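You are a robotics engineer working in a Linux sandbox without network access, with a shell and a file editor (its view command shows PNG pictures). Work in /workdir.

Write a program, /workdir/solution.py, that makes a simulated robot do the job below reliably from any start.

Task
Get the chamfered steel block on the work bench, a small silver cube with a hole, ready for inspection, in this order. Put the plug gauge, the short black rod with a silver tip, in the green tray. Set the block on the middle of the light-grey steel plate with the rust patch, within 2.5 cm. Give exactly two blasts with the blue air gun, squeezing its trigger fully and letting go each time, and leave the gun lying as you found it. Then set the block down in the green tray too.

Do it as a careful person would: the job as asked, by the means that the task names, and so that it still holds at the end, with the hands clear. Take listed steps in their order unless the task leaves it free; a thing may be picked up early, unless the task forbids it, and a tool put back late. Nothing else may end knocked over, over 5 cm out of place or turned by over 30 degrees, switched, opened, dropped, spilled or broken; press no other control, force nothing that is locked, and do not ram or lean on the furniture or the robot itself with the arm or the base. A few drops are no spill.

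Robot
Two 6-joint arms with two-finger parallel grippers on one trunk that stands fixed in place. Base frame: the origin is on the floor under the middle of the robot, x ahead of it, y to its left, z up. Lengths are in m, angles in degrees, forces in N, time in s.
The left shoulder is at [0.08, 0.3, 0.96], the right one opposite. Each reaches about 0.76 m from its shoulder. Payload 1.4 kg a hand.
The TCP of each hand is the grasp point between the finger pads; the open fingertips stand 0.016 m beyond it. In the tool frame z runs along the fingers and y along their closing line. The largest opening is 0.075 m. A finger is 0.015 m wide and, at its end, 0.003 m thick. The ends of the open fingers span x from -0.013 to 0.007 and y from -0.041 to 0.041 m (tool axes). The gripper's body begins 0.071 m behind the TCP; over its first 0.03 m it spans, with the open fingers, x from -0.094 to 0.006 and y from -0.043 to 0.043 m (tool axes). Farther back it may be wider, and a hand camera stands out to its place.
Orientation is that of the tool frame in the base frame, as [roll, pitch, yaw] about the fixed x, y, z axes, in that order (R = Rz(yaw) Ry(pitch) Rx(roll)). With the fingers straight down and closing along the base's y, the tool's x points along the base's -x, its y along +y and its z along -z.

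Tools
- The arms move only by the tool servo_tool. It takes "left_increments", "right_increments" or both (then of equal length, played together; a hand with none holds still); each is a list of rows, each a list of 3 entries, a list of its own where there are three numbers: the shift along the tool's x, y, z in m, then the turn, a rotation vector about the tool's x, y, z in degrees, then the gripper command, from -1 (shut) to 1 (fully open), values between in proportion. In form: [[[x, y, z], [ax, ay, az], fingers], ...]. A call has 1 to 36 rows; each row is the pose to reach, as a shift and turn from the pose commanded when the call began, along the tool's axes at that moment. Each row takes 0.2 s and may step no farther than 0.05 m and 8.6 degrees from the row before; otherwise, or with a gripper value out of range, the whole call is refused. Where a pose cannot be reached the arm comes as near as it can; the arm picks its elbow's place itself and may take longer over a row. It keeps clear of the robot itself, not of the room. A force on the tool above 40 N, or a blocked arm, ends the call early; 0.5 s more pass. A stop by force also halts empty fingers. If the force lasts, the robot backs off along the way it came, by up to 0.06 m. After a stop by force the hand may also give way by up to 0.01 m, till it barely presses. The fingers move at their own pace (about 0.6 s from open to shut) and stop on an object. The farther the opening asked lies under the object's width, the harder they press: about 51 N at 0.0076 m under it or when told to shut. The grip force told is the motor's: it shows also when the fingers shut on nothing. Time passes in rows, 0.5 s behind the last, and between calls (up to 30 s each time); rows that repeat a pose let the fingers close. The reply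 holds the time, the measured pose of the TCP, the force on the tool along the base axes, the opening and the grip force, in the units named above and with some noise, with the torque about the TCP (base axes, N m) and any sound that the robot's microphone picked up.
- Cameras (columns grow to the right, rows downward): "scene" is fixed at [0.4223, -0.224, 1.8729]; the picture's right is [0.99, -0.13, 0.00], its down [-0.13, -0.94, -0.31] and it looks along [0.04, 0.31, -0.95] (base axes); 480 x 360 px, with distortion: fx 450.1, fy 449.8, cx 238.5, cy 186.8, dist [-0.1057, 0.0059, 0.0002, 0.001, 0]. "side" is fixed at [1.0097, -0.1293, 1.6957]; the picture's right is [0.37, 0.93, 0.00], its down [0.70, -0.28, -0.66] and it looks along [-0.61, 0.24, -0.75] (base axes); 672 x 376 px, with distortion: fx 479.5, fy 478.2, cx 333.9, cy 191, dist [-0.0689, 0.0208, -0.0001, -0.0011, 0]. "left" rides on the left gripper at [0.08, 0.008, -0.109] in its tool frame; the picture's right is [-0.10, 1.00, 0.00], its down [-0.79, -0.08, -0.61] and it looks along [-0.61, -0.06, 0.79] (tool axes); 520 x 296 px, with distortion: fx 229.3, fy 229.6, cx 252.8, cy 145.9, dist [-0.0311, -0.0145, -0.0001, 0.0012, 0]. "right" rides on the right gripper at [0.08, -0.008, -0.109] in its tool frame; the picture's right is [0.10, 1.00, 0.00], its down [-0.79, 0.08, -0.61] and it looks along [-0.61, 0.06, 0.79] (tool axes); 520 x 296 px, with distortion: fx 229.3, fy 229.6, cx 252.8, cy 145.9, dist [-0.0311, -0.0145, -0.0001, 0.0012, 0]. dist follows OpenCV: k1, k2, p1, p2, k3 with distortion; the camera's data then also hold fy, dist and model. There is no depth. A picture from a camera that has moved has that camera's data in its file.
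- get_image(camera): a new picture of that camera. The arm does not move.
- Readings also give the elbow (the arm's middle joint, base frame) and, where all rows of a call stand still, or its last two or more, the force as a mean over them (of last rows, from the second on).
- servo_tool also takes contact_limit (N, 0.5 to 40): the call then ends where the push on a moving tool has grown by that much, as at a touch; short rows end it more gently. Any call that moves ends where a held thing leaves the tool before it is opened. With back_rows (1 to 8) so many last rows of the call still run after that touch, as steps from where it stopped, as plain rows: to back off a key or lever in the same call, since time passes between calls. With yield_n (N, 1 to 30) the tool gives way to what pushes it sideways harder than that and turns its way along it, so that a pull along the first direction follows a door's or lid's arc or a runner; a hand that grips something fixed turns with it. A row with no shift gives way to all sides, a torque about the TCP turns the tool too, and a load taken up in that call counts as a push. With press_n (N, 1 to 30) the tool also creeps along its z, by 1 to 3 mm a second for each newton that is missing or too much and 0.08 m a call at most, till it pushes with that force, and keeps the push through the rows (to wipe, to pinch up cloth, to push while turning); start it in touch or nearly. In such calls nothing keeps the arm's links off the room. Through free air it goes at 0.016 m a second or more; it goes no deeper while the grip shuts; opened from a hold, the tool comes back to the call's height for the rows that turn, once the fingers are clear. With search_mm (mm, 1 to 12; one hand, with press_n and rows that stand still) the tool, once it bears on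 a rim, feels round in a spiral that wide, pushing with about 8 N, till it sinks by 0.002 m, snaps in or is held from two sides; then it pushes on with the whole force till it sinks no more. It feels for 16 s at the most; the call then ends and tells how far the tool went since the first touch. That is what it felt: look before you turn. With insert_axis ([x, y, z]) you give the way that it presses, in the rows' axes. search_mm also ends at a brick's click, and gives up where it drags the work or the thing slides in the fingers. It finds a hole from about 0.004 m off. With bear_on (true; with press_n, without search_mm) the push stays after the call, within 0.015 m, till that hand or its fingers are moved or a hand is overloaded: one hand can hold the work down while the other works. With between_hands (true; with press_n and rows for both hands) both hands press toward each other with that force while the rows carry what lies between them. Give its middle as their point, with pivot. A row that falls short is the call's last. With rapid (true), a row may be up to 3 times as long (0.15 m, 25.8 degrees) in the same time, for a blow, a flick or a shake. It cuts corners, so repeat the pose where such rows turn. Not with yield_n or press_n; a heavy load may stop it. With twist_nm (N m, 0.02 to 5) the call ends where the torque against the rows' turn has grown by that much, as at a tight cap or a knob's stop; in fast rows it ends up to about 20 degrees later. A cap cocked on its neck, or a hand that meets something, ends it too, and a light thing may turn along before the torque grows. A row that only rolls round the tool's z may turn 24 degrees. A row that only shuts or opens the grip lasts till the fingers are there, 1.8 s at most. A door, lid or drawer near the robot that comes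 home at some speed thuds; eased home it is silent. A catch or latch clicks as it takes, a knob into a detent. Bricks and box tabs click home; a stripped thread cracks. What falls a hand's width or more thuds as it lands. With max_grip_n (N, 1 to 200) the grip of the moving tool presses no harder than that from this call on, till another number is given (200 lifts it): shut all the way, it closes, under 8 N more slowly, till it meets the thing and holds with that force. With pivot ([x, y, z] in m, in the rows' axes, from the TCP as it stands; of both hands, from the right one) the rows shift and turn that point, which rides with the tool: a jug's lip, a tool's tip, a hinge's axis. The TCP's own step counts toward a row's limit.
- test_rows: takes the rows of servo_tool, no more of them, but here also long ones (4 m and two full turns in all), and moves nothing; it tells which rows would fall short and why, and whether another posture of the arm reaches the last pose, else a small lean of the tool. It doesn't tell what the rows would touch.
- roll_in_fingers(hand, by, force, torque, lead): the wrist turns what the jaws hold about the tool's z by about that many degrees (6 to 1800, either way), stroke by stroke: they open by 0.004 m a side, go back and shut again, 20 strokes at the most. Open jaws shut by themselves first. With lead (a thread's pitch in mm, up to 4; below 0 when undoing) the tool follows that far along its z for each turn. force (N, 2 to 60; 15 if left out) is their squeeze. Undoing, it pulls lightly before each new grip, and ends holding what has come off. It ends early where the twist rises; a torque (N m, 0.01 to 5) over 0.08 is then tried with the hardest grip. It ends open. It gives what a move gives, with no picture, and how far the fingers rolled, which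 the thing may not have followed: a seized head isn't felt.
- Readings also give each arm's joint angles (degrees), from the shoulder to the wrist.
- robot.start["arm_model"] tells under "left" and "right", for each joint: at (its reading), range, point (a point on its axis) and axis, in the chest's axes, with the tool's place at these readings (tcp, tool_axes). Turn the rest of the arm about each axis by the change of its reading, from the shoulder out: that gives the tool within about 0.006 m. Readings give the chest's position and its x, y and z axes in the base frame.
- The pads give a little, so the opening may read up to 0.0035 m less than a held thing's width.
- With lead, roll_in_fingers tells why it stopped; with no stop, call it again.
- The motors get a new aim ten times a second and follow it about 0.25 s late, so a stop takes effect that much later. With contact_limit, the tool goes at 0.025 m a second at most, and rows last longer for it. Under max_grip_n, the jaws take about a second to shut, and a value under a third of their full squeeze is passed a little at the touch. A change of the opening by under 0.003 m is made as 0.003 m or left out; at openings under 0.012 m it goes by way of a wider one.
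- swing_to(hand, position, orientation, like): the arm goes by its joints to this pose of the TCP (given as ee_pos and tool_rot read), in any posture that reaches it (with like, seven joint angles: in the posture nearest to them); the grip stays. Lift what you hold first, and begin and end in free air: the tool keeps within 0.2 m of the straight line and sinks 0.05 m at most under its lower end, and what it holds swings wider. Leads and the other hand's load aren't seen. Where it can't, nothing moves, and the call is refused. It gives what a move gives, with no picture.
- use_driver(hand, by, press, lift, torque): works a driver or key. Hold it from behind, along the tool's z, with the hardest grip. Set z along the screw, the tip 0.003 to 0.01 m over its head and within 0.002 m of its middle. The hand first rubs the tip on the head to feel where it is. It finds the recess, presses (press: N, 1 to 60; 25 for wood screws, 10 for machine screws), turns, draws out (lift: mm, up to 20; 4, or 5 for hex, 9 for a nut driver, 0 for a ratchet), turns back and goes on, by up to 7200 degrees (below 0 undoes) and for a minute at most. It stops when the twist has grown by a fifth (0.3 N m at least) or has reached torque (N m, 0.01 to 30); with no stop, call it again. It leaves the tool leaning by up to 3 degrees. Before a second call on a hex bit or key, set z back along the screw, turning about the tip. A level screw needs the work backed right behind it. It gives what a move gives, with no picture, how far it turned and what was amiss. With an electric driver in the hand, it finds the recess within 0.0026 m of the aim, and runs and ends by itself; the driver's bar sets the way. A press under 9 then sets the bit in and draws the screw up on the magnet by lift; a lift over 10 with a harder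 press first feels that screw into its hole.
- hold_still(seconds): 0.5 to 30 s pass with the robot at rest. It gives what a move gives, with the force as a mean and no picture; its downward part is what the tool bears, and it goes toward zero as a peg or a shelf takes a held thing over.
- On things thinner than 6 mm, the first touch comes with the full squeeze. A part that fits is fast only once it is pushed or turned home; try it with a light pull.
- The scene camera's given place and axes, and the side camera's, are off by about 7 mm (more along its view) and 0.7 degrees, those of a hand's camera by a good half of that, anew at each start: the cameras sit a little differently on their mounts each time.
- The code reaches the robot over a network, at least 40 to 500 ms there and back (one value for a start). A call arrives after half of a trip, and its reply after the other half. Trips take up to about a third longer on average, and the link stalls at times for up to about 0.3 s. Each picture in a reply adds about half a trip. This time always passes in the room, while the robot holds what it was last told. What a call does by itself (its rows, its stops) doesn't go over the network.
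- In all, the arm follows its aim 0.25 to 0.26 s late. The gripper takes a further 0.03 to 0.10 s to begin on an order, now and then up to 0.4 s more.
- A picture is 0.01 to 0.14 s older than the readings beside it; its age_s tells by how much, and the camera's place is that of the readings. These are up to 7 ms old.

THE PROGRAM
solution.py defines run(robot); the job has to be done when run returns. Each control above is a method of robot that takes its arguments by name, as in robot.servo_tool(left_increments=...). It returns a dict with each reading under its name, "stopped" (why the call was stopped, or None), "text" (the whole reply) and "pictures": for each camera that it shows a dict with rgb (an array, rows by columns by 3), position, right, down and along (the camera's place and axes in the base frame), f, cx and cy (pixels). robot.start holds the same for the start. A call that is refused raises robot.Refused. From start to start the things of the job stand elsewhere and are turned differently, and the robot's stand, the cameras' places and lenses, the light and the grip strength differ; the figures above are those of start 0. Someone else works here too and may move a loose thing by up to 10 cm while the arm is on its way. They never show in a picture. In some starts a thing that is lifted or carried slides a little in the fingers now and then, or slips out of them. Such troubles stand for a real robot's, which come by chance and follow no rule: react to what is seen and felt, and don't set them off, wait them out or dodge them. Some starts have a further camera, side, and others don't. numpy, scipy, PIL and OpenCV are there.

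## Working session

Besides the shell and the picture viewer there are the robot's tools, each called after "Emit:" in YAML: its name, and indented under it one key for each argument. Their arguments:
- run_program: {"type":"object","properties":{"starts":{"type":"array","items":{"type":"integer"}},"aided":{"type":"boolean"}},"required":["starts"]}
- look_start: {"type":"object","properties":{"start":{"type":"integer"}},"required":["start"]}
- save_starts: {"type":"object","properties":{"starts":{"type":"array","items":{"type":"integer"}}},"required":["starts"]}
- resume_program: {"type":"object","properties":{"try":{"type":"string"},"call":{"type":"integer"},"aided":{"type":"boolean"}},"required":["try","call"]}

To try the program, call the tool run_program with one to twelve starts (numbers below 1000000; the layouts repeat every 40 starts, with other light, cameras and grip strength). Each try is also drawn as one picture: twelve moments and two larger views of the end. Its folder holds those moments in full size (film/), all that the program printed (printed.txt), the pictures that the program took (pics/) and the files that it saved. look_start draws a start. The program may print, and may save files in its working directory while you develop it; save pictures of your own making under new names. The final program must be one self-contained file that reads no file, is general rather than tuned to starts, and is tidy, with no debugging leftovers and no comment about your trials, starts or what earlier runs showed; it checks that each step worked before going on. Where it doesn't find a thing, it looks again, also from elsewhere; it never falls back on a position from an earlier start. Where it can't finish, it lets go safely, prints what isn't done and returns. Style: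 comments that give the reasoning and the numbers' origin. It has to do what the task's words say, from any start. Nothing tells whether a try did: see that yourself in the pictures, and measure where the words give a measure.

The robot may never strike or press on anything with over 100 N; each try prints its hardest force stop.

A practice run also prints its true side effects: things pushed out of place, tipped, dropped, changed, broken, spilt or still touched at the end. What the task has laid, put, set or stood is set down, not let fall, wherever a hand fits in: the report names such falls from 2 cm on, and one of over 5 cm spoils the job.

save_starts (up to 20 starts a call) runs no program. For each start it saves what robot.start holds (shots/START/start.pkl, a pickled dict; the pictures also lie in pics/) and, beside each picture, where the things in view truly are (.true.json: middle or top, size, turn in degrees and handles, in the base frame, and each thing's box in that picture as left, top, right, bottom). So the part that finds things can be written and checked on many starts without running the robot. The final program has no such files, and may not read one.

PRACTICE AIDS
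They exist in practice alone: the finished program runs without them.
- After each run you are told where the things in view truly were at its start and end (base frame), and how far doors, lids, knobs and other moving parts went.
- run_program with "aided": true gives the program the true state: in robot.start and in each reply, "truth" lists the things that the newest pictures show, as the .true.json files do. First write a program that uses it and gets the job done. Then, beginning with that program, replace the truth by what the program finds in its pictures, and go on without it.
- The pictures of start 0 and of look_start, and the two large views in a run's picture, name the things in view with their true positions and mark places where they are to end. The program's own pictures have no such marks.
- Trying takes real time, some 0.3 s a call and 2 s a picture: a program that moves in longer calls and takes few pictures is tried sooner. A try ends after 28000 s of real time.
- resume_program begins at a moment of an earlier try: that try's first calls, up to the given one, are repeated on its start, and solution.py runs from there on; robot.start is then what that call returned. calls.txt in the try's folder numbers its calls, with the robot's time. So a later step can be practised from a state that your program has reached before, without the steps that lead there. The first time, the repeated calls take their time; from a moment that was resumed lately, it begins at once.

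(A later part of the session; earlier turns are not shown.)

```bash
cd /workdir; cat src/p0_head.py src/p1*.py src/p2*.py
```

```text
"""Get the steel block ready for inspection.

Order of work: plug gauge into the tray, block onto the plate, two blasts of the air gun,
block into the tray.

The fixed scene camera serves as the map: every thing is found in it by its outline. The arms'
readings are off by several degrees, so each hand finds out where it truly is by matching the
bench's grain in its own camera with that map. All planning is done in the map's frame.
Lengths are in m and angles in radians, unless a name or a comment says otherwise.
"""
import copy
import re
from contextlib import suppress
from dataclasses import dataclass, field, replace
from functools import partial

import cv2
import numpy as np
from scipy.spatial.transform import Rotation

MM = 0.001
DEG = np.pi / 180
UP = np.array([0.0, 0.0, 1.0])

# Height of the bench top. It only fixes the plane of the map: the hands measure their own height
# above the real surface with their cameras.
BENCH = 0.900


class Unfinished(Exception):
    """The job can't be carried on; the message says why."""


def turn(axis, angle):
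    """Rotation matrices about the x (0), y (1) or z (2) axis, for one angle or an array of them."""
    angle = np.asarray(angle, float)
    i, j = (axis + 1) % 3, (axis + 2) % 3
    matrix = np.zeros(angle.shape + (3, 3))
    matrix[..., axis, axis] = 1
    matrix[..., i, i] = matrix[..., j, j] = np.cos(angle)
    matrix[..., j, i] = np.sin(angle)
    matrix[..., i, j] = -np.sin(angle)
    return matrix


def wrap(angle, period=2 * np.pi):
    return (angle + period / 2) % period - period / 2


def rotation_vector(matrix):
    return Rotation.from_matrix(matrix).as_rotvec()


def grid(*axes):
    """All combinations of the axes' values, one to a row."""
    return np.stack(np.meshgrid(*axes, indexing="ij"), -1).reshape(-1, len(axes))


def span(half, step):
    """Evenly spaced values from -half to half, with 0 among them."""
    count = int(round(half / step))
    return np.arange(-count, count + 1) * step


# ---------------------------------------------------------------------------------------------
# The things of the job, as sets of convex solids
# ---------------------------------------------------------------------------------------------

@dataclass
class Part:
    """A convex solid; `look` names the colour that sets it off from its surroundings."""
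    corners: np.ndarray   # its plan, anticlockwise
    top: float
    vertices: np.ndarray
    look: str


def prism(corners_mm, bottom_mm, top_mm, look=None):
    """The vertices are the top corners, then the bottom ones."""
    vertices = np.array([(x, y, z) for z in (top_mm, bottom_mm) for x, y in corners_mm]) * MM
    return Part(np.array(corners_mm) * MM, top_mm * MM, vertices, look)


def rod(x0, x1, radius, axis_height, look):
    ring = np.arange(8) * np.pi / 4
    vertices = np.array([(x, radius * np.cos(a), axis_height + radius * np.sin(a)) for x in (x0, x1) for a in ring])
    return Part(np.array(box(x0, x1, -radius, radius)) * MM, (axis_height + radius) * MM, vertices * MM, look)


def box(x0, x1, y0, y1):
    return [(x0, y0), (x1, y0), (x1, y1), (x0, y1)]


@dataclass(eq=False)
class Kind:
    name: str
    parts: list       # what a camera sees of it
    solids: list      # what a hand must keep clear of
    height: float     # level of the outline that is seen from above
    symmetry: float   # it looks the same after this turn
    colour: str       # colour of its middle, if that tells it from other things
    least: float      # outline score below which it counts as not found

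    @property
    def width(self):
        return 2 * self.solids[0].corners[:, 1].max()


# Sizes in mm, measured in rectified camera pictures.
_BLOCK = [prism(box(-21, 21, -21, 21), 0, 36, "any")]
_HOLE = prism([(7 * np.cos(a), 7 * np.sin(a)) for a in np.arange(8) * np.pi / 4], 36, 36, "dark")
BLOCK = Kind("block", _BLOCK + [_HOLE], _BLOCK, 0.036, np.pi / 2, None, 0.58)

GAUGE = Kind("plug gauge", [rod(-45, 15, 8.5, 9, "black"), rod(15, 45, 6, 9, "white")],
             [prism(box(-45, 45, -8.5, 8.5), 0, 17)], 0.010, 2 * np.pi, None, 0.74)

_PLATE = [prism(box(-70, 70, -50, 50), 0, 16, "any")]
PLATE = Kind("plate", _PLATE, _PLATE, 0.016, np.pi, "rust", 0.6)
PLATE_TOP = BENCH + 0.016

TRAY = Kind("tray", [prism(box(-130, 130, -100, 100), 0, 28, "green")],
            [prism(box(*wall), 0, 28) for wall in [(-130, 130, 94, 100), (-130, 130, -100, -94),
                                                   (124, 130, -100, 100), (-130, -124, -100, 100)]],
            0.028, np.pi, "green", 0.45)
TRAY_FLOOR = BENCH + 0.004
TRAY_OUTSIDE = np.array([0.130, 0.100])

# The gun lies on its side. Its origin is the trigger's hinge, with the nozzle along -x.
_GUN = [prism([(-21, -25), (48, -26), (25, -3), (-22, -2)], 3, 19, "blue"),      # barrel
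        prism([(48, -27), (111, 4), (101, 26), (25, -3)], 3, 19, "blue"),        # handle
        prism([(4, -2), (64, 33), (60, 39), (25, 19), (-1, 1)], 4, 16, "blue")]  # trigger
GUN = Kind("air gun", _GUN,
           [prism(part.corners / MM, 0, 22) for part in _GUN]
           + [prism(box(-128, -21, -16, -6), 0, 15),                             # nozzle
              prism([(108, 10), (150, 22), (146, 38), (104, 26)], 0, 17)],       # hose coupling
           0.017, 2 * np.pi, None, 0.58)


@dataclass
class Thing:
    """A kind of thing at a place: `at` is the middle of its underside."""
    kind: Kind
    at: np.ndarray
    yaw: float
    lean: np.ndarray = field(default_factory=lambda: np.eye(3))  # if it has fallen onto an edge
    score: float = 0.0

    def to_map(self, points):
        return self.at + np.asarray(points, float) @ (turn(2, self.yaw) @ self.lean).T

    def to_own(self, points):
        return (np.asarray(points, float) - self.at) @ (turn(2, self.yaw) @ self.lean)

    @property
    def vertices(self):
        return self.to_map(np.vstack([part.vertices for part in self.kind.solids]))

    @property
    def top(self):
        return self.vertices[:, 2].max()

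    @property
    def foot(self):
        """Under its middle, level with its lowest corner."""
        return np.array([*self.vertices.mean(0)[:2], self.vertices[:, 2].min()])

    def distance(self, points):
        """Distance of points from its solids (negative inside; a little short near corners)."""
        own = self.to_own(points)
        nearest = np.inf
        for part in self.kind.solids:
            side = np.roll(part.corners, -1, 0) - part.corners
            normals = side[:, ::-1] * [1, -1] / np.linalg.norm(side, axis=1)[:, None]
            beside = (own[..., :2] @ normals.T - (part.corners * normals).sum(1)).max(-1)
            above = own[..., 2] - part.top
            outside = np.hypot(np.maximum(beside, 0), np.maximum(above, 0))
            nearest = np.minimum(nearest, outside + np.minimum(np.maximum(beside, above), 0))
        return nearest


def gap(first, second):
    """Level distance between two things' middles."""
    return float(np.linalg.norm((first.at - second.at)[:2]))


def rested(thing, supports):
    """The block or the gauge at the height and lean at which its middle lies lowest."""
    if thing.kind is BLOCK:  # the underside is taken 3 mm smaller, as its place is known no better
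        underside, slopes = grid(span(0.018, 0.0045), span(0.018, 0.0045), [0]), grid(*[span(0.8, 0.05)] * 2, [0])
    else:
        underside, slopes = grid(span(0.042, 0.003), [0], [0]), grid(span(0.6, 0.02), [0], [0])
    points = Thing(thing.kind, np.array([*thing.at[:2], BENCH]), thing.yaw).to_map(underside)
    ground = np.full(len(points), BENCH)
    for support in supports:
        if support.kind is TRAY:
            ground[(abs(support.to_own(points)[:, :2]) < TRAY_OUTSIDE).all(1)] = TRAY_FLOOR
    for support in supports:
        ground = np.where(support.distance(points) <= 0, np.maximum(ground, support.top), ground)
    heights = (ground - slopes @ underside.T).max(1)
    best = (heights + MM * np.linalg.norm(slopes, axis=1)).argmin()
    lean = turn(1, -np.arctan(slopes[best, 0])) @ turn(0, np.arctan(slopes[best, 1]))
    return replace(thing, at=np.array([*thing.at[:2], heights[best]]), lean=lean)


# ---------------------------------------------------------------------------------------------
# Seeing
# ---------------------------------------------------------------------------------------------

def pick_pixels(image, pixels):
    """Bilinear values of an image at an array of (column, row); 0 outside it."""
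    flat = pixels.reshape(-1, pixels.shape[-2], 2).astype(np.float32)
    return cv2.remap(image, flat, None, cv2.INTER_LINEAR).reshape(pixels.shape[:-1] + image.shape[2:])


def log_colours(rgb, blur):
    """Differences of these are ratios, which exposure and a colour cast leave alone.
    The 12 levels added keep the noise of dark pixels down."""
    return np.log(cv2.GaussianBlur(rgb.astype(np.float32), (0, 0), blur) + 12)


def colour_maps(rgb, blur):
    red, green, blue = np.moveaxis(log_colours(rgb, blur), 2, 0)
    light = (red + green + blue) / 3
    # A lit facet of the black gauge can be as bright as what it lies on, and its shadow is
    # darker still. But bench, rust and paint are all tinted, while the gauge is plain grey.
    tinted = 5 * np.hypot(red - green, blue - green)
    return {"light": light, "dark": -light, "white": light - tinted, "black": -light / 2 - tinted,
            "blue": blue - red, "green": green - (red + blue) / 2, "rust": red - green}


def edge_fields(rgb, blur=0.8):
    """For each look, a field of vectors that point into it and reach length 1 at a clear edge.

    Bare steel may be brighter or darker than the bench. Its field, "any", holds the gradient
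    with its angle doubled, which is the same for both.
    """
    slope = {look: cv2.Sobel(image, cv2.CV_32F, 1, 0) / 8 + 1j * cv2.Sobel(image, cv2.CV_32F, 0, 1) / 8
             for look, image in colour_maps(rgb, blur).items()}
    # Slopes per pixel of 0.04 in brightness and 0.02 in colour stand out from grain and noise.
    fields = {look: g / np.hypot(abs(g), 0.02 if look in ("blue", "green") else 0.04) for look, g in slope.items()}
    light, blue = slope["light"], 2 * slope["blue"]
    fields["any"] = (light ** 2 + blue ** 2) / (abs(light) ** 2 + abs(blue) ** 2 + 0.04 ** 2)
    return {look: np.dstack([f.real, f.imag]).astype(np.float32) for look, f in fields.items()}


def field_direction(look, inward):
    """What the field of this look shows at an edge with these inward normals (complex numbers)."""
    inward = inward / np.maximum(abs(inward), 1e-9)
    direction = inward ** 2 if look == "any" else inward
    return np.stack([direction.real, direction.imag], -1)


class View:
    """A picture with its camera: `axes` has the columns right, down and along."""

    def __init__(self, picture):
        self.rgb = picture["rgb"]
        self.position = np.array(picture["position"], float)
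        self.axes = Rotation.from_matrix(
            np.array([picture["right"], picture["down"], picture["along"]]).T).as_matrix()
        self.lens = np.array([[picture["f"], 0, picture["cx"]],
                              [0, picture.get("fy", picture["f"]), picture["cy"]], [0, 0, 1]])
        self.distortion = np.array(picture.get("dist", np.zeros(5)), float)
        self.grey = np.log(self.rgb.astype(np.float32).mean(2) + 10)
        self.fields = edge_fields(self.rgb)
        self.clear = np.ones(self.rgb.shape[:2], np.uint8)  # 0 where the robot itself is in the way

    def placed(self, position, axes):
        view = copy.copy(self)
        view.position, view.axes = position, axes
        return view

    def project(self, points):
        local = (points - self.position) @ self.axes
        depth = np.maximum(local[..., 2], 1e-3)
        x, y = np.clip(local[..., 0] / depth, -4, 4), np.clip(local[..., 1] / depth, -4, 4)
        k1, k2, p1, p2, k3 = self.distortion
        r2 = np.minimum(x * x + y * y, 2.2)  # the polynomial folds back outside the picture
        radial = 1 + r2 * (k1 + r2 * (k2 + r2 * k3))
        bent = np.stack([x * radial + 2 * p1 * x * y + p2 * (r2 + 2 * x * x),
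                         y * radial + p1 * (r2 + 2 * y * y) + 2 * p2 * x * y], -1)
        return bent * np.diag(self.lens)[:2] + self.lens[:2, 2]

    def rays(self):
        """The direction of every pixel, in the camera's own axes."""
        rows, columns = self.rgb.shape[:2]
        pixels = grid(np.arange(rows), np.arange(columns))[:, None, ::-1].astype(np.float32)
        flat = cv2.undistortPoints(pixels, self.lens, self.distortion).reshape(rows, columns, 2)
        return np.dstack([flat, np.ones((rows, columns))])

    def cover(self, mask, points, margin):
        """Clear in a mask the outline of a convex solid, with a margin in pixels."""
        if ((points - self.position) @ self.axes[:, 2]).max() > 0:
            hull = cv2.convexHull(np.round(self.project(points)).astype(np.int32))
            cv2.fillConvexPoly(mask, hull, 0)
            cv2.polylines(mask, [hull], True, 0, 2 * margin + 1)

    def silhouette(self, thing, margin=0):
        mask = np.ones_like(self.clear)
        for part in thing.kind.parts:
            self.cover(mask, thing.to_map(part.vertices), margin)
        return mask == 0


class Backdrop:
    """The scene without one thing, pieced together from the pictures so far.

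    Black on a dark bench or steel on steel has a faint outline, but it still differs from what
    was there before.
    """

    def __init__(self, view, thing):
        self.colours = log_colours(view.rgb, 0.8)
        self.hidden = view.silhouette(thing, 3)  # here it still shows the thing itself

    def update(self, view, thing):
        free = ~view.silhouette(thing, 3)
        self.colours[free] = log_colours(view.rgb, 0.8)[free]
        self.hidden &= ~free

    def presence(self, view):
        """For each pixel, from 0 to 1: may the thing be there? Noise alone stays under 6 %."""
        change = log_colours(view.rgb, 0.8) - self.colours
        changed = np.clip((abs(change - np.median(change, axis=(0, 1))).max(2) - 0.06) / 0.1, 0, 1)
        return np.where(self.hidden, 1 - changed, changed).astype(np.float32) * view.clear


def outline(view, thing):
    """The edges of a thing that this view should show.

    For each part: its look, points along the edges, and the field's direction expected there.
    """
    edges = []
    for part in thing.kind.parts:
        vertices = thing.to_map(part.vertices)
        pixels = view.project(vertices).astype(np.float32)
        ring = cv2.convexHull(pixels, returnPoints=False).ravel()
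        sides = list(zip(ring, np.roll(ring, -1)))
        if part.look == "any":  # steel shows the whole rim of its top face, too
            count = len(part.corners)
            sides += [(i, (i + 1) % count) for i in range(count)
                      if (i, (i + 1) % count) not in sides and ((i + 1) % count, i) not in sides]
        points, inward = [], []
        for i, j in sides:
            along = complex(*(pixels[j] - pixels[i]))
            count = int(np.clip(abs(along) / 2, 1, 16))
            share = (np.arange(count)[:, None] + 0.5) / count
            points.append(vertices[i] + share * (vertices[j] - vertices[i]))
            inward += [1j * along] * count
        edges.append((part.look, np.vstack(points), field_direction(part.look, np.array(inward))))
    return edges


def outline_scores(view, thing, shifts):
    """How well the picture bears out the outline (1 at best) for each shift of the thing."""
    total, weight = 0.0, 0.0
    for look, points, direction in outline(view, thing):
        pixels = view.project(points + shifts[:, None])
        seen = pick_pixels(view.clear, pixels)
        agreement = ((pick_pixels(view.fields[look], pixels) * direction).sum(-1) * seen).sum(1)
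        # Up to a third of an outline may be hidden without loss. The root gives a small part,
        # such as the block's hole, more say than its length alone would.
        part_weight = np.sqrt(len(points))
        total += part_weight * agreement / np.maximum(seen.sum(1), len(points) * 2 / 3)
        weight += part_weight
    return total / weight


def two_toned(view, gauge):
    """From 0 to 1: is the tip brighter than the handle? On the gauge it is so by a factor of 1.6
    or more (0.5 in the logarithm), while a hose or a vice's bar is much the same all along."""
    handle, tip = [pick_pixels(view.grey, view.project(gauge.to_map(grid(along, span(0.002, 0.002), [0.012])))).mean()
                   for along in (np.linspace(-0.04, 0.01, 8), np.linspace(0.02, 0.04, 5))]
    return float(np.clip((tip - handle) / 0.5, 0, 1))


def best_fit(view, thing, reach, step, turns):
    """The best pose on a grid round the thing's present one."""
    shifts = grid(span(reach, step), span(reach, step), [0])
    fits = []
    for yaw in thing.yaw + np.asarray(turns):
        scores = outline_scores(view, replace(thing, yaw=yaw), shifts)
        best = scores.argmax()
        fits.append(replace(thing, at=thing.at + shifts[best], yaw=yaw, score=float(scores[best])))
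    return max(fits, key=lambda fit: fit.score)


def refine(view, thing):
    """Climb to the nearest pose that fits better than all round it."""
    for _ in range(3):
        before, thing = thing, best_fit(view, thing, 0.009, 0.0015, span(6 * DEG, 2 * DEG))
        if gap(before, thing) < 0.006 and abs(before.yaw - thing.yaw) < 3 * DEG:
            break
    return best_fit(view, thing, 0.002, 0.0005, span(2 * DEG, 0.5 * DEG))


# The searched area is what the arms can reach, with room for half a tray round it.
SEARCH_CELL = 0.0025
SEARCH_X = np.arange(0.25, 1.00, SEARCH_CELL)
SEARCH_Y = np.arange(-0.60, 0.60, SEARCH_CELL)


def likely_places(view, kind, bonus, count=6):
    """Poses worth a closer look: the view is laid flat and the outline slid over it at each turn.
    `bonus` is a picture of what is to be added to the score of a thing at each pixel."""
    plane = grid(SEARCH_X, SEARCH_Y, [BENCH + kind.height]).reshape(len(SEARCH_X), len(SEARCH_Y), 3)
    pixels = view.project(plane)
    flat = pick_pixels(view.rgb, pixels)
    seen = cv2.erode(pick_pixels(view.clear, pixels), np.ones((7, 7)))
    fields = {look: cv2.split(vectors * seen[..., None]) for look, vectors in edge_fields(flat, 1.0).items()}
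    half = int(max(np.linalg.norm(part.corners, axis=1).max() for part in kind.parts) / SEARCH_CELL) + 2
    best = np.full(plane.shape[:2], -1.0)
    best_yaw = np.zeros_like(best)
    # One step of the turn moves the far end of the outline by less than two cells.
    for yaw in np.linspace(0, kind.symmetry, int(kind.symmetry * half / 1.8), endpoint=False):
        score = 0
        for part in kind.parts:
            corners = (part.corners @ turn(2, yaw)[:2, :2].T / SEARCH_CELL + half)[:, ::-1]
            kernel = np.zeros((2 * half + 1, 2 * half + 1, 2), np.float32)
            for start, end in zip(corners, np.roll(corners, -1, 0)):
                direction = field_direction(part.look, np.array(-1j * complex(*(end - start))))
                cv2.line(kernel, np.round(start).astype(int), np.round(end).astype(int), direction.tolist())
            kernel /= np.linalg.norm(kernel, axis=2).sum() * len(kind.parts)
            for component, weights in zip(fields[part.look], cv2.split(kernel)):
                score = score + cv2.filter2D(component, -1, weights, borderType=cv2.BORDER_CONSTANT)
        best_yaw[score > best] = yaw
        best = np.maximum(best, score)
    if kind.colour:
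        # Rust and green paint lie about 0.15 above the bench's level in their maps.
        tint = colour_maps(flat, 1.0)[kind.colour]
        tinted = np.clip((tint - np.median(tint[seen > 0])) / 0.15, 0, 1)
        best *= np.minimum(3 * cv2.GaussianBlur(tinted, (0, 0), half / 4), 1)
    best += cv2.GaussianBlur(pick_pixels(bonus, pixels), (0, 0), 2)
    peaks = np.argwhere(best == cv2.dilate(best, np.ones((11, 11))))
    peaks = sorted(peaks, key=lambda peak: -best[tuple(peak)])[:1 if kind.colour else count]
    return [Thing(kind, np.array([SEARCH_X[i], SEARCH_Y[j], BENCH]), best_yaw[i, j]) for i, j in peaks]
```

```bash
cd /workdir; cat src/p3*.py src/p4*.py
```

```text
# ---------------------------------------------------------------------------------------------
# The arm's geometry
# ---------------------------------------------------------------------------------------------

@dataclass
class Pose:
    """A place with its axes as columns, or an array of many."""
    at: np.ndarray
    axes: np.ndarray

    def __getitem__(self, index):
        return Pose(self.at[index], self.axes[index])

    def to_map(self, points):
        return self.at[..., None, :] + np.asarray(points, float) @ np.swapaxes(self.axes, -1, -2)

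    def shifted(self, shift):
        return Pose(self.at + shift, self.axes)

    def at_height(self, height):
        return Pose(self.at * [1, 1, 0] + height * UP, self.axes)

    def backed(self, distance):
        """Drawn back along the fingers, but at 45 degrees to the bench or more, so that even a
        flat hand comes in over what lies in front of a thing, such as the air hose."""
        way = -self.axes[..., 2]
        way[..., 2] = np.maximum(way[..., 2], np.hypot(way[..., 0], way[..., 1]))
        return self.shifted(distance * way / np.linalg.norm(way, axis=-1, keepdims=True))

    def towards(self, other, share):
        turned = Rotation.from_rotvec(share * rotation_vector(other.axes @ self.axes.T)).as_matrix()
        return Pose(self.at + share * (other.at - self.at), turned @ self.axes)

    def angle_to(self, other):
        return float(np.linalg.norm(rotation_vector(other.axes @ self.axes.T)))


def tool_axes(heading, tilt, roll=0.0):
    """Fingers tilted from straight down towards a heading; without roll they close level."""
    return turn(2, heading) @ turn(1, np.pi - np.asarray(tilt)) @ turn(2, roll)


class Linkage:
    """Closed-form kinematics, with the sizes taken from the robot's arm model.

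    A turntable carries three links in an upright plane, and then a wrist that yaws and rolls.
    The six joints are counted so that all are 0 with the arm stretched straight up.
    """

    def __init__(self, start, side):
        model = start["arm_model"][side]
        points = np.array(model["point"]) + start["chest position"]
        turntable, shoulder, _, elbow, pitch, on_yaw_axis, on_roll_axis = points
        roll_axis = np.array(model["axis"][6])
        wrist = on_roll_axis + roll_axis * (roll_axis @ (on_yaw_axis - on_roll_axis))
        links = np.diff([shoulder, elbow, pitch, wrist], axis=0)
        self.lengths = np.linalg.norm(links, axis=1)
        self.base = np.array([*turntable[:2], shoulder[2]])
        self.shoulder_offset = np.linalg.norm(shoulder - self.base)
        self.tool = np.array(model["tool_axes"]) @ (np.array(model["tcp"]) + start["chest position"] - wrist)
        # The forearm is cranked, so the elbow is straight at a reading above zero.
        crank = model["at"][3] * DEG - np.arccos(links[0] @ links[1] / (self.lengths[0] * self.lengths[1]))
        ranges = np.delete(np.array(model["range"]), 2, axis=0) * DEG
        self.ranges = ranges + np.array([0, 0, -crank, crank, -np.pi / 2, 0])[:, None]

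    def forward(self, joints):
        leans = np.cumsum(joints[1:4])
        table = turn(2, joints[0])
        wrist = self.base + table @ [self.shoulder_offset + self.lengths @ np.sin(leans), 0,
                                     self.lengths @ np.cos(leans)]
        axes = table @ turn(1, leans[-1]) @ turn(0, joints[4]) @ turn(2, joints[5])
        return Pose(wrist + axes @ self.tool, axes)

    def inverse(self, pose, least_bend=0.0):
        """The joints, and how much reach is to spare with the elbow bent by `least_bend`.

        A pose beyond that reach is drawn in level, keeping its height and its axes.
        """
        wrist = pose.at - pose.axes @ self.tool - self.base
        heading = np.arctan2(wrist[..., 1], wrist[..., 0])
        local = turn(2, -heading) @ pose.axes
        lean = np.arctan2(local[..., 0, 2], local[..., 2, 2]) % (2 * np.pi)
        yaw = -np.arcsin(local[..., 1, 2])
        roll = np.arctan2(local[..., 1, 0], local[..., 1, 1])
        upper, fore, short = self.lengths
        out = np.hypot(wrist[..., 0], wrist[..., 1]) - self.shoulder_offset - short * np.sin(lean)
        up = wrist[..., 2] - short * np.cos(lean)
        longest = upper ** 2 + fore ** 2 + 2 * upper * fore * np.cos(least_bend)
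        spare = np.sqrt(np.maximum(longest - up ** 2, 0)) - out
        out = out + np.minimum(spare, 0)
        bend = np.arccos(np.clip((out ** 2 + up ** 2 - upper ** 2 - fore ** 2) / (2 * upper * fore), -1, 1))
        shoulder = np.arctan2(out, up) - np.arctan2(fore * np.sin(bend), upper + fore * np.cos(bend))
        return np.stack([heading, shoulder, bend, lean - shoulder - bend, yaw, roll], -1), spare

    def reachable(self, pose, least_bend):
        """The nearest pose that the arm's controller takes without complaint."""
        joints, _ = self.inverse(pose, least_bend)
        return self.forward(np.clip(joints, self.ranges[:, 0] + DEG, self.ranges[:, 1] - DEG))


# The gripper in its tool frame. A finger's back lies this far behind its pad, from root to tip.
OPEN = 0.075
FINGER_Z = np.array([-66, -52, -46, -38, -30, -22, -15, -8, 0, 7, 14]) * MM
FINGER_BACK = np.array([23, 23, 20.2, 16.8, 13.5, 10.1, 7.1, 5.3, 4.0, 2.7, 1.5]) * MM
FINGER_FRONT = 0.007  # x of the face that is turned to the hand camera
FINGER_END = 0.016
BODY_POINTS = grid(np.linspace(-0.094, 0.006, 5), np.linspace(-0.043, 0.043, 5), [-0.071, -0.1, -0.13])


def finger_corners(opening, side):
    """Points whose hull is one finger; it widens away from the camera towards its root."""
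    return np.array([(x, side * (opening / 2 + y), z)
                     for z, back, far in [(FINGER_END, 0.002, -0.008), (-0.052, 0.023, -0.04), (-0.071, 0.023, -0.05)]
                     for x in (FINGER_FRONT, far) for y in (0, back)])


# ---------------------------------------------------------------------------------------------
# A hand that knows where it is
# ---------------------------------------------------------------------------------------------

def grain(grey, usable, fine):
    """The fine pattern of a picture with light and shade taken out, at even contrast."""
    usable = usable.astype(np.float32)

    def blurred(image, width):
        return (cv2.GaussianBlur(image * usable, (0, 0), width)
                / np.maximum(cv2.GaussianBlur(usable, (0, 0), width), 1e-3))

    pattern = blurred(grey, fine) - blurred(grey, 7)
    return pattern / np.sqrt(blurred(pattern ** 2, 10) + 1e-4) * usable


def match_grain(view, rays, scene, things, reach, half):
    """Spots of the bench top, the pixels at which a hand's view shows them, and how surely.

    The scene picture is redrawn as the hand should see it. Patches of that, `half` pixels to
    each side, are then sought in the real view up to `reach` pixels away.
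    """
    directions = rays @ view.axes.T
    per_drop = 1 / np.maximum(-directions[..., 2], 1e-3)
    ground = view.position + directions * (per_drop * (view.position[2] - BENCH))[..., None]
    bare, bare_in_scene = view.clear.copy(), scene.clear.copy()
    for thing in things:
        if thing.kind is TRAY:  # its stained floor serves as well as the bench
            inside = (abs(thing.to_own(ground)[..., :2]) < TRAY_OUTSIDE).all(-1)
            ground -= directions * (inside * per_drop * (TRAY_FLOOR - BENCH))[..., None]
        for part in thing.kind.solids:
            view.cover(bare, thing.to_map(part.vertices), 3)
            scene.cover(bare_in_scene, thing.to_map(part.vertices), 2)
    in_scene = scene.project(ground)
    near = np.linalg.norm(ground - view.position, axis=2) < 0.8
    usable = near & (bare > 0) & (pick_pixels(bare_in_scene, in_scene) > 0)
    seen = cv2.copyMakeBorder(grain(view.grey, usable, 1.5), *[reach] * 4, cv2.BORDER_CONSTANT)
    drawn = grain(pick_pixels(scene.grey, in_scene), usable, 1.0)
    rows, columns = usable.shape
    matches = []
    for row, column in grid(np.arange(half, rows - half, 10), np.arange(half, columns - half, 10)):
        patch = np.s_[row - half:row + half + 1, column - half:column + half + 1]
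        if not usable[row, column] or usable[patch].mean() < 0.8:
            continue
        area = seen[row - half:row + half + 1 + 2 * reach, column - half:column + half + 1 + 2 * reach]
        likeness = cv2.matchTemplate(area, drawn[patch], cv2.TM_CCOEFF_NORMED)
        _, best, _, (i, j) = cv2.minMaxLoc(likeness)
        if best > 0.4 and 0 < i < 2 * reach and 0 < j < 2 * reach:
            # A parabola through the peak and its neighbours gives fractions of a pixel.
            before, after = likeness[[j, j - 1], [i - 1, i]], likeness[[j, j + 1], [i + 1, i]]
            fraction = (before - after) / (2 * (before - 2 * best + after) - 1e-9)
            matches.append([*ground[row, column], *(fraction + [column + i - reach, row + j - reach]), best])
    matches = np.reshape(matches, (-1, 6))
    return matches[:, :3], matches[:, 3:5], matches[:, 5]


class Hand:
    """One arm with its gripper and camera. It is given poses in the map's frame.

    The readings' error is kept as six joint offsets and a shift of the map, in a Kalman filter
    that each picture of the hand camera updates.
    """

    # At first: joints good to 2.5 degrees, and the map to the scene camera's 7 mm and 0.7 degrees
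    # at 1 m. From one picture to the next, posture and load change the error by a tenth of that.
    FIRST_DOUBT = np.array([2.5 * DEG] * 6 + [0.014] * 3)
    DRIFT = FIRST_DOUBT / 10
    MOUNT_SHIFTS = grid(*[span(0.010, 0.001)] * 3)

    def __init__(self, robot, side):
        self.robot, self.side = robot, side
        self.linkage = Linkage(robot.start, side)
        self.errors = np.zeros(9)
        self.doubt = np.diag(self.FIRST_DOUBT ** 2)
        self.fingers = 1.0
        self.take(robot.start)
        self.aim, self.aim_is_guess = self.read, False
        camera = View(robot.start["pictures"][side])
        self.rays = camera.rays()
        self.mount = Pose(self.read.axes.T @ (camera.position - self.read.at), self.read.axes.T @ camera.axes)
        self.mount_votes = np.zeros(len(self.MOUNT_SHIFTS))
        self.mount_shift = np.zeros(3)

    # Readings

    def take(self, reply):
        self.read = Pose(np.array(reply[f"{self.side}_ee_pos"], float),
                         Rotation.from_euler("xyz", reply[f"{self.side}_tool_rot"], degrees=True).as_matrix())
        self.opening = reply[f"{self.side}_opening"]
        self.reply = reply

    def in_map(self, read, errors):
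        return self.linkage.forward(self.linkage.inverse(read)[0] + errors[:6]).shifted(errors[6:])

    def as_read(self, pose):
        joints, _ = self.linkage.inverse(pose.shifted(-self.errors[6:]))
        return self.linkage.forward(joints - self.errors[:6])

    @property
    def pose(self):
        return self.in_map(self.read, self.errors)

    def solids(self):
        """Sets of points whose hulls are the forearm, the gripper's body and the fingers."""
        pose, joint = self.pose, grid(*[[-0.04, 0.04]] * 3)
        elbow, wrist = joint + self.reply[f"{self.side}_elbow"], joint + pose.at - pose.axes @ self.linkage.tool
        return ([np.vstack([elbow, wrist]), np.vstack([wrist, pose.to_map(BODY_POINTS)])]
                + [pose.to_map(finger_corners(self.opening, side)) for side in (-1, 1)])

    # Looking

    def picture(self):
        return View(self.robot.get_image(camera=self.side)["pictures"][self.side])

    def on_tool(self, view):
        """The view placed in the tool's frame, with the gripper marked as being in the way."""
        view = view.placed(self.mount.at + self.mount_shift, self.mount.axes)
        for side in (-1, 1):
            view.cover(view.clear, finger_corners(self.opening, side), 3)
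        view.cover(view.clear, grid([0.006, -0.094], [-0.043, 0.043], [-0.1, -0.06]), 3)
        return view

    def look(self, scene, things):
        """Take a picture and learn from it. Returns the view, placed in the map, and whether
        the bench was recognised in it."""
        self.take(self.robot.hold_still(seconds=0.6))
        view = self.picture()
        axes = view.axes @ self.mount.axes.T
        read = Pose(view.position - axes @ self.mount.at, axes)
        if self.opening > OPEN - 0.003:
            self.find_fingers(view.placed(self.mount.at, self.mount.axes))
        on_tool = self.on_tool(view)

        def placed(errors):
            pose = self.in_map(read, errors)
            return view.placed(pose.to_map([on_tool.position])[0], pose.axes @ on_tool.axes)

        known = self.find_self(placed, scene, things)
        return placed(self.errors), known

    def find_fingers(self, view):
        """The camera sits some millimetres off its given place; the open fingers' backs show it."""
        z = np.linspace(-0.058, 0.014, 37)
        for side in (-1, 1):
            back = side * (self.opening / 2 + np.interp(z, FINGER_Z, FINGER_BACK))
            points = np.column_stack([np.full_like(z, FINGER_FRONT), back, z])
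            along = np.gradient(view.project(points) @ [1, 1j])
            direction = field_direction("dark", -side * 1j * along)
            seen = pick_pixels(view.fields["dark"], view.project(points - self.MOUNT_SHIFTS[:, None]))
            self.mount_votes += (seen * direction).sum(-1).mean(-1)
        self.mount_shift = self.MOUNT_SHIFTS[self.mount_votes.argmax()]

    def find_self(self, placed, scene, things):
        """Fit the errors to ever closer matches of the bench's grain."""
        prior = np.linalg.inv(self.doubt + np.diag(self.DRIFT ** 2))
        errors = self.errors
        # 36 pixels cover 6 degrees and a centimetre. Once the errors are known, a third will do.
        lost = np.allclose(errors, 0)
        for reach, half, spread in [(36 if lost else 14, 20, 3.0), (8, 16, 1.0), (4, 14, 0.7), (3, 14, 0.7)]:
            spots, pixels, likeness = match_grain(placed(errors), self.rays, scene, things, reach, half)
            if len(spots) < 10:
                return False
            miss = pixels - placed(errors).project(spots)
            if reach > 8:  # a wide search gives many false matches: start from the largest flock
                apart = np.linalg.norm(miss - miss[:, None], axis=2)
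                miss = miss - miss[(apart < 5).sum(1).argmax()]
            for _ in range(8):
                expected = placed(errors).project(spots)
                slope = np.stack([placed(errors + step).project(spots) - expected
                                  for step in 1e-5 * np.eye(9)], -1) / 1e-5
                # Patches overlap and share their faults, so each counts as good to 2 pixels only.
                weight = (likeness / 2) ** 2 / (1 + (miss ** 2).sum(1) / spread ** 2)
                information = prior + np.einsum("n,nij,nik->jk", weight, slope, slope)
                pull = np.einsum("n,nij,ni->j", weight, slope, pixels - expected) + prior @ (self.errors - errors)
                errors = errors + np.linalg.solve(information, pull)
                miss = pixels - placed(errors).project(spots)
        # Chance alone brings up to about 40 patches into line.
        if (np.linalg.norm(miss, axis=1) < 1.5).sum() < 50:
            return False
        self.errors, self.doubt = errors, np.linalg.inv(information)
        return True

    def as_load(self, thing):
        """A thing just gripped, in the tool's frame; the fingers have squared and centred it."""
        pose = self.pose
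        askew = wrap(np.arctan2(*pose.axes[1::-1, 2]) - thing.yaw, min(thing.kind.symmetry, np.pi))
        return Thing(thing.kind, (thing.at - pose.at) @ pose.axes * [1, 0, 1], 0.0,
                     pose.axes.T @ turn(2, thing.yaw + askew) @ thing.lean)

    def slide(self, load):
        """How far up or down a load has gone between the pads since it was gripped."""
        view = self.on_tool(self.picture())
        shifts = grid(span(0.003, 0.001), span(0.032, 0.001), span(0.012, 0.006)) @ view.axes.T
        # The full 30 mm or so that the pads allow have to fit better by 0.1 to be believed.
        scores = outline_scores(view, load, shifts) - np.linalg.norm(shifts, axis=1) / 0.3
        return abs(shifts[scores.argmax()] @ self.pose.axes[2])

    # Moving

    def drive(self, aims, **options):
        """Command these poses, one to a row. Returns why the robot stopped early, if it did."""
        while aims:
            rows = [[(self.aim.axes.T @ (aim.at - self.aim.at)).tolist(),
                     (rotation_vector(self.aim.axes.T @ aim.axes) / DEG).tolist(), self.fingers]
                    for aim in aims[:36]]
            self.take(self.robot.servo_tool(**{f"{self.side}_increments": rows}, **options))
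            if self.reply["stopped"]:
                self.aim, self.aim_is_guess = self.read, True
                return self.reply["stopped"]
            # A row that falls short is a call's last; the rest are sent again from there.
            short = re.search(r"out of reach.*?row (\d+)", self.reply["text"])
            done = int(short[1]) if short else len(rows)
            self.aim, aims = aims[done - 1], aims[done:]
        return None

    def steer(self, aims, **options):
        """Like drive, but the poses are kept within reach and cut into rows of legal length."""
        # Near a straight elbow, small torques read as huge forces, which stop an arm that lifts
        # the block. Keeping it bent by 28 degrees instead of 10 costs 16 mm of reach.
        laden = self.fingers == -1 and self.opening > 0.03
        rows = [self.aim]
        for aim in (self.linkage.reachable(aim, (28 if laden else 10) * DEG) for aim in aims):
            last = rows[-1]
            count = int(max(np.linalg.norm(aim.at - last.at) / 0.045, aim.angle_to(last) / (8 * DEG))) + 1
            rows += [last.towards(aim, piece / count) for piece in range(1, count + 1)]
        return self.drive(rows[1:], **options)

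    def move(self, *poses, speed=0.15):
        """Go through these poses on straight lines.

        The soft arm rests some way off its command. That lead is kept up, so that it is the
        hand which arrives at the pose, not the command.
        """
        lead_at, lead_axes = self.aim.at - self.read.at, self.read.axes.T @ self.aim.axes
        aims, last = [], self.pose
        for pose in poses:
            # Rows of 0.2 s, turning by 6 degrees at the most.
            count = int(max(np.linalg.norm(pose.at - last.at) / (0.2 * speed), last.angle_to(pose) / (6 * DEG))) + 1
            for piece in range(1, count + 1):
                read = self.as_read(last.towards(pose, piece / count))
                aims.append(Pose(read.at + lead_at, read.axes @ lead_axes))
            last = pose
        return self.steer(aims)

    def settle(self, pose, within=0.003, tries=4):
        """Take up what friction and load have left over."""
        for _ in range(tries):
            if np.linalg.norm(self.pose.at - pose.at) < within and self.pose.angle_to(pose) < 1.5 * DEG:
                break
            stopped = self.move(pose, speed=0.05)
            if stopped:
                return stopped
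        return None

    def rise(self, pose, step=1.0):
        """Go up to a pose. A load first has to bend the arm, by up to 5 cm, before it follows."""
        for _ in range(14):
            height = self.pose.at[2]
            if height > pose.at[2] - 0.003:
                break
            stopped = self.move(pose.at_height(min(pose.at[2], height + step)), speed=0.08)
            if stopped:
                return stopped
        return None

    @property
    def sag(self):
        """How far the hand hangs under its command; negative where it rests on something."""
        return self.aim.at[2] - self.read.at[2]

    def bear_down(self, pose, depth):
        """Sink towards a pose and past it, until the command lies `depth` under the resting hand."""
        for _ in range(14):
            before = self.pose.at[2]
            step = np.clip(self.sag + depth, 0.005, 0.012)
            stopped = self.move(pose.at_height(before - step), speed=0.04)
            if stopped or (self.sag < -depth and before - self.pose.at[2] < step / 2):
                return stopped
        return "nothing was felt under the hand"

    def relax(self):
        """Take the push off whatever the hand rests on."""
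        self.steer([self.aim.towards(self.read, share) for share in (0.3, 0.6, 0.9)])

    def set_fingers(self, opening):
        """Returns the robot's report, which names any sound that was heard."""
        self.fingers = 2 * opening / OPEN - 1
        self.drive([self.aim])
        heard = self.reply["text"]
        self.take(self.robot.hold_still(seconds=0.5))
        return heard + self.reply["text"]

    def posture(self, outward, radius, height, tilt):
        """A pose with the whole arm in one upright plane, turned outward from straight ahead."""
        heading = outward * np.sign(self.linkage.base[1])
        at = self.linkage.base + radius * np.array([np.cos(heading), np.sin(heading), 0])
        return Pose(np.array([at[0], at[1], height]), tool_axes(heading, tilt))

    def bearing(self, at):
        return np.arctan2(at[..., 1] - self.linkage.base[1], at[..., 0] - self.linkage.base[0])

    def park(self, outward=20 * DEG):
        """Up over the tallest things, and back beside the trunk, out of the scene camera's way."""
        parked = self.posture(outward, 0.30, BENCH + 0.15, 15 * DEG)
        here = self.pose
        if np.linalg.norm(here.at - parked.at) > 0.04:
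            self.move(here.at_height(max(here.at[2], BENCH + 0.11)), parked)
        if self.aim_is_guess:  # folded up like this, the arm rests within 3 mm of its command
            self.aim, self.aim_is_guess = self.read, False
```

```bash
cd /workdir; cat src/p5*.py
```

```text
# ---------------------------------------------------------------------------------------------
# Choosing poses
# ---------------------------------------------------------------------------------------------

APPROACH = 0.085  # a hand comes in along its fingers from this far; from there it sees what it is after
RELEASE = 0.022   # the fingers let go by opening this much, more than the 4 mm a side that the hand springs back

# The bench is nearly as high as the shoulders, so the farther a thing lies, the flatter the hand
# has to be. Beyond 58 degrees its camera would touch the bench.
TILTS = np.array([30, 35, 40, 44, 48, 52, 55, 58]) * DEG

CAMERA_POINTS = grid(span(0.011, 0.011), span(0.011, 0.011), [-0.022, -0.011, 0])  # a cube behind its lens


def finger_points(opening, shut):
    """Points in the space that the fingers sweep between two openings, for one opening or many."""
    z, across, outward, side = grid(np.array([16, 10, 4, -3, -10, -25, -40, -55, -70]) * MM,
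                                    [0, 0.5, 1], [0, 0.5, 1], [-1, 1]).T
    x = FINGER_FRONT + across * (np.interp(z, [-0.071, FINGER_END], [-0.05, -0.010]) - FINGER_FRONT)
    back = np.asarray(opening)[..., None] / 2 + np.interp(z, FINGER_Z, FINGER_BACK)
    return np.stack(np.broadcast_arrays(x, side * (shut / 2 + outward * (back - shut / 2)), z), -1)


def body_room(hand, poses, things):
    """How near the gripper's body and camera come to the bench or to a thing."""
    points = poses.to_map(np.vstack([BODY_POINTS, hand.mount.to_map(CAMERA_POINTS)]))
    return np.min([points[..., 2] - BENCH] + [thing.distance(points) for thing in things], axis=0).min(-1)


def finger_room(poses, fingers, things, level):
    """How near the fingers come to whatever stands higher than the level that they work on."""
    points = poses.to_map(fingers)
    distances = [thing.distance(points) for thing in things if thing.top > level + MM]
    return np.min([np.ones(points.shape[:-1])] + distances, axis=0).min(-1)


def want(value, ample):
    """0 where a value is ample, rising to 1 as it runs out."""
    return (1 - np.minimum(value, ample) / ample) ** 2


def pose_costs(hand, poses, fingers, things, level):
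    """Costs for being short of reach or of room; infinite for poses that can't be taken."""
    # The elbow stays bent by 20 degrees, both truly and by its reading; see Hand.steer.
    joints, spare = hand.linkage.inverse(poses.shifted(-hand.errors[6:]), 20 * DEG + max(hand.errors[2], 0))
    read, ranges = joints - hand.errors[:6], hand.linkage.ranges
    able = (spare > 0) & ((read > ranges[:, 0] + 6 * DEG) & (read < ranges[:, 1] - 6 * DEG)).all(-1)
    costs = np.full(len(able), np.inf)
    if able.any():
        fingers = np.broadcast_to(fingers, (len(able),) + fingers.shape[-2:])[able]
        body = np.minimum(*[body_room(hand, poses[able].backed(back), things) for back in (0, 0.025)])
        tips = np.minimum(*[finger_room(poses[able].backed(back), fingers, things, level) for back in (0, 0.025)])
        # The hand gets to within about 4 mm of a pose.
        costs[able] = np.where((body > 0.005) & (tips > 0.002),
                               want(spare[able], 0.025) + 4 * want(np.minimum(body, tips), 0.02)
                               + 10 * want(tips, 0.006), np.inf)
    return costs


def tip_drop(tilt):
    """How far the fingertips' lowest corner lies under the TCP."""
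    return FINGER_END * np.cos(tilt) + FINGER_FRONT * np.sin(tilt)


def ahead(heading):
    return np.stack([np.cos(heading), np.sin(heading), np.zeros_like(heading)], -1)


def grasp_poses(at, heading, tilt, short, height):
    """The TCP lies `short` before a point and `height` above it."""
    offset = UP * np.asarray(height)[..., None] - ahead(heading) * np.asarray(short)[..., None]
    return Pose(at + offset, tool_axes(heading, tilt))


def grasps(thing):
    """Poses and openings for taking the block or the gauge, with their costs.

    Either one turns into line with the closing fingers, so these may come a little askew.
    """
    if thing.kind is BLOCK:
        side, askew, tilt, short, height, opening = grid(
            np.arange(4) * np.pi / 2, span(16 * DEG, 8 * DEG), TILTS, [0.004, 0.009, 0.014],
            [0.008, 0.012, 0.016, 0.020, 0.024], [OPEN, 0.060]).T
        poses = grasp_poses(thing.vertices.mean(0), thing.yaw + side + askew, tilt, short, height)
        slack = (opening - abs(poses.axes[..., 1] @ (thing.vertices - thing.vertices.mean(0)).T).max(1) * 2) / 2
        costs = (askew / (14 * DEG)) ** 2 + ((short - 0.004) / 0.009) ** 2 + ((height - 0.008) / 0.007) ** 2
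    else:
        # Best by the handle near the rod's middle; in a narrow place by an end, or off its axis.
        side, askew, tilt, along, aside, opening = grid(
            [0, np.pi], span(24 * DEG, 6 * DEG), TILTS, [-0.012, -0.034, 0.034],
            span(0.003, 0.003), [0.055, 0.034, 0.025, 0.018]).T
        at = thing.to_map(np.column_stack([along, aside, 0 * along]))
        poses = grasp_poses(at, thing.yaw + side + askew, tilt, 0.006, tip_drop(tilt) + 0.002)
        slack = opening / 2 - np.where(along > 0, 0.006, 0.009) - abs(aside) - 0.012 * abs(np.sin(askew))
        costs = (askew / (18 * DEG)) ** 2 + 2 * (abs(along) > 0.02) + 100 * abs(aside)
    costs = costs + ((tilt - TILTS[0]) / 0.4) ** 2 + 4 * want(slack, 0.014) + 10 * want(slack, 0.005)
    return poses[slack > 0], opening[slack > 0], costs[slack > 0]


def carried(pose, thing, spot, swing):
    """Where a hand that has taken a thing at this pose must go to turn it and put it on a spot."""
    hold = pose.axes.T @ (thing.foot - pose.at) * [1, 0, 1]  # the fingers draw it into their middle
    axes = turn(2, swing) @ pose.axes
    return Pose(spot - axes @ hold, axes)


def places(hand, kind, target, things):
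    """Spots and headings at which a thing may be set down on the plate or in the tray, with costs."""
    if target.kind is PLATE:
        spots = grid(span(0.008, 0.004), span(0.008, 0.004), [PLATE_TOP - BENCH])
        costs = (np.linalg.norm(spots[:, :2], axis=1) / 0.007) ** 2
    else:
        spots = grid(span(0.09, 0.015), span(0.06, 0.015), [TRAY_FLOOR - BENCH])
        # The side by the plate is the shorter way, and keeps the hand off the vice on the other side.
        plate = next(thing for thing in things if thing.kind is PLATE)
        costs = 5 * np.linalg.norm(target.to_map(spots) - plate.at, axis=1)
    index, swing = grid(np.arange(len(spots)), span(40 * DEG, 10 * DEG)).T
    spots, costs = target.to_map(spots)[index.astype(int)], costs[index.astype(int)]
    headings = hand.bearing(spots) + swing
    rim = Pose(spots, turn(2, headings)).to_map(kind.solids[0].vertices * [1, 1, 0] + 0.005 * UP)
    rim = np.concatenate([rim, (rim + np.roll(rim, 1, 1)) / 2], 1)
    room = np.min([thing.distance(rim).min(-1) for thing in things if thing.kind is not PLATE], axis=0)
    costs = np.where(room > 0.012, costs + 2 * want(room, 0.035) + 0.3 * swing ** 2, np.inf)
    return spots, headings, costs


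@dataclass
class Plan:
    cost: float
    hand: Hand
    grasp: Pose
    opening: float
    target: Thing
    spot: np.ndarray   # where the middle of the thing's underside is to go
    swing: float       # by how much the hand turns it on the way


def plan_transfer(hands, thing, target, things, missed=(), keep_free=None):
    """The best way to take a thing to the target, well away from the spot `keep_free`, or None.

    The hand keeps its tilt on the way, so that the thing lands as flat as it lay.
    """
    others = [other for other in things if other.kind is not thing.kind]
    poses, openings, grasp_costs = grasps(thing)
    for miss in missed:  # a grasp that has missed would miss again
        apart = sum(np.linalg.norm(poses.backed(back).at - miss.backed(back).at, axis=1) for back in (0, 0.05))
        grasp_costs = grasp_costs + 2 * want(apart, 0.03)
    tilts = np.arccos(-poses.axes[:, 2, 2])
    closing = finger_points(openings, np.where(thing.kind is BLOCK, BLOCK.width, 0.012))
    releasing = finger_points(thing.kind.width + RELEASE, thing.kind.width)
    plans = []
    for hand in hands:
        costs = grasp_costs + pose_costs(hand, poses, closing, others, thing.at[2])
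        spots, headings, spot_costs = places(hand, thing.kind, target, others)
        if keep_free is not None:
            spot_costs = spot_costs + 30 * want(np.linalg.norm(spots - keep_free, axis=1), 0.10)
        if target.kind is PLATE:
            # The hand on the tray's side has to take it up again, so leave it square to that hand.
            tray = next(other for other in others if other.kind is TRAY)
            next_hand = min(hands, key=lambda other: np.linalg.norm(other.linkage.base - tray.at))
            askew = wrap(headings - next_hand.bearing(spots), np.pi / 2 if thing.kind is BLOCK else np.pi)
            spot_costs = spot_costs + 3 * askew ** 2
        for tilt in TILTS:
            best = np.where(np.isclose(tilts, tilt), costs, np.inf).argmin()
            if costs[best] + spot_costs.min() >= min([plan.cost for plan in plans], default=np.inf):
                continue
            swings = headings - np.arctan2(*poses.axes[best, 1::-1, 2])
            totals = costs[best] + spot_costs + pose_costs(
                hand, carried(poses[best], thing, spots, swings), releasing, others, spots[0, 2])
            place = totals.argmin()
            if np.isfinite(totals[place]):
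                plans.append(Plan(totals[place], hand, poses[best], openings[best], target, spots[place], swings[place]))
    return min(plans, key=lambda plan: plan.cost, default=None)


def carrying_height(hand, goal, hold, things):
    """The TCP's height on the lowest level path to a goal that clears everything by 15 mm.

    The underside of the load lies `hold` below the TCP. The lower it is carried, the less far it
    falls if it slips.
    """
    path = [hand.pose.towards(goal, share) for share in np.linspace(0, 1, 50)]
    path = Pose(np.array([pose.at for pose in path]), np.array([pose.axes for pose in path]))
    track = path.at_height(BENCH).at
    passed = [other.top for other in things if other.distance(track).min() < 0.06]
    height = max(passed, default=BENCH) + hold + 0.015
    while body_room(hand, path.at_height(height), things).min() < 0.015:
        height += 0.003
    return height


def cheapest(hands, poses, costs_for):
    """The hand and the pose with the least cost, or None."""
    costs = np.array([costs_for(hand) for hand in hands])
    which, best = np.unravel_index(costs.argmin(), costs.shape)
    return (hands[which], poses[best]) if np.isfinite(costs.min()) else None


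def plan_spread(hands, gauge, plate, tray, things):
    """For a gauge that has fallen between plate and tray with no room for a finger beside it:
    a hand, and a pose for its shut fingers in that channel just off the gauge's end, or None."""
    along, aside, side, askew, tilt = grid([-0.07, -0.058, 0.058, 0.07], span(0.010, 0.002), [0, np.pi],
                                           span(12 * DEG, 6 * DEG), TILTS).T
    at = gauge.to_map(np.column_stack([along, aside, 0 * along]))
    poses = grasp_poses(at, gauge.yaw + side + askew, tilt, 0.006, tip_drop(tilt) + 0.004)
    off_middle = np.linalg.norm(at - plate.at, axis=1)
    # Pushed near a corner, the plate would turn more than it shifts.
    costs = np.where((plate.distance(at) < 0.025) & (tray.distance(at) < 0.025),
                     100 * off_middle + (askew / (12 * DEG)) ** 2 + ((tilt - TILTS[0]) / 0.4) ** 2, np.inf)
    return cheapest(hands, poses, lambda hand: costs + pose_costs(hand, poses, finger_points(0, 0), things, BENCH))


def plan_drag(hands, block, things):
    """For a block that no hand can grip where it lies: a hand, its pose, and the way to draw it.

    Rolled on its side, with its camera out of the way, a hand can lie flatter and so reach farther.
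    The tip of its lower finger then presses on the middle of the block's top.
    """
    hand = min(hands, key=lambda other: np.linalg.norm(other.linkage.base - block.at))
    side, swing, tilt = grid([-1, 1], span(16 * DEG, 8 * DEG), np.arange(60, 81, 2) * DEG).T
    axes = tool_axes(hand.bearing(block.at) + swing, tilt, -side * 70 * DEG)
    tips = np.column_stack([FINGER_FRONT + 0 * side, side * (OPEN / 2 + 0.002), 0.015 + 0 * side])
    poses = Pose(block.to_map(UP * BLOCK.height) - np.einsum("nij,nj->ni", axes, tips), axes)
    fingers = finger_points(OPEN, OPEN)
    costs = pose_costs(hand, poses, fingers, things, BENCH) + ((tilt - 60 * DEG) / (14 * DEG)) ** 2 + swing ** 2
    pose = poses[costs.argmin()]
    heading, length = grid(hand.bearing(block.at) + span(105 * DEG, 15 * DEG), [0.02, 0.035, 0.05]).T
    ways = -ahead(heading) * length[:, None]
    rim = np.vstack([block.vertices, (block.vertices + np.roll(block.vertices, 1, 0)) / 2])
    swept = rim + np.linspace(0, 1, 6)[:, None, None, None] * ways[:, None]
    room = np.min([thing.distance(swept).min(-1) for thing in things], axis=0)
    # At 0.62 m from the turntable, with 35 mm free all round, the block is easy to grip.
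    too_far = np.maximum(np.linalg.norm((block.at + ways - hand.linkage.base)[:, :2], axis=1) - 0.62, 0)
    way_costs = (150 * too_far + 6 * want(room[-1], 0.035) + 10 * length
                 + pose_costs(hand, Pose(pose.at + ways, np.tile(pose.axes, (len(ways), 1, 1))), fingers, things, BENCH))
    way_costs[room.min(0) < np.minimum(room[0], 0.006) - MM] = np.inf
    return (hand, pose, ways[way_costs.argmin()]) if np.isfinite(costs.min() + way_costs.min()) else None


def plan_squeeze(hands, gun, things):
    """The hand and pose for pinching trigger and handle of the gun where it lies, or None.

    The fingers close near the trigger's end, where it has the most leverage. As they open, the
    trigger stays flat against its finger, so the gun ends up unturned if they come at the angle
    of the trigger's face, 35 degrees. At a larger angle they would spin the gun round.
    """
    askew, tilt = grid(np.array([-18, -12, -6, 0]) * DEG, TILTS).T
    poses = grasp_poses(gun.to_map([0.056, 0.012, 0]), gun.yaw + 35 * DEG + askew, tilt, 0.004, tip_drop(tilt) + 0.005)
    others = [other for other in things if other is not gun]
    costs = (askew / (6 * DEG)) ** 2 + ((tilt - TILTS[0]) / 0.4) ** 2
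    return cheapest(hands, poses, lambda hand: costs + 4 * want(body_room(hand, poses, [gun]), 0.02)
                    + pose_costs(hand, poses, finger_points(OPEN, 0.04), others, BENCH))
```

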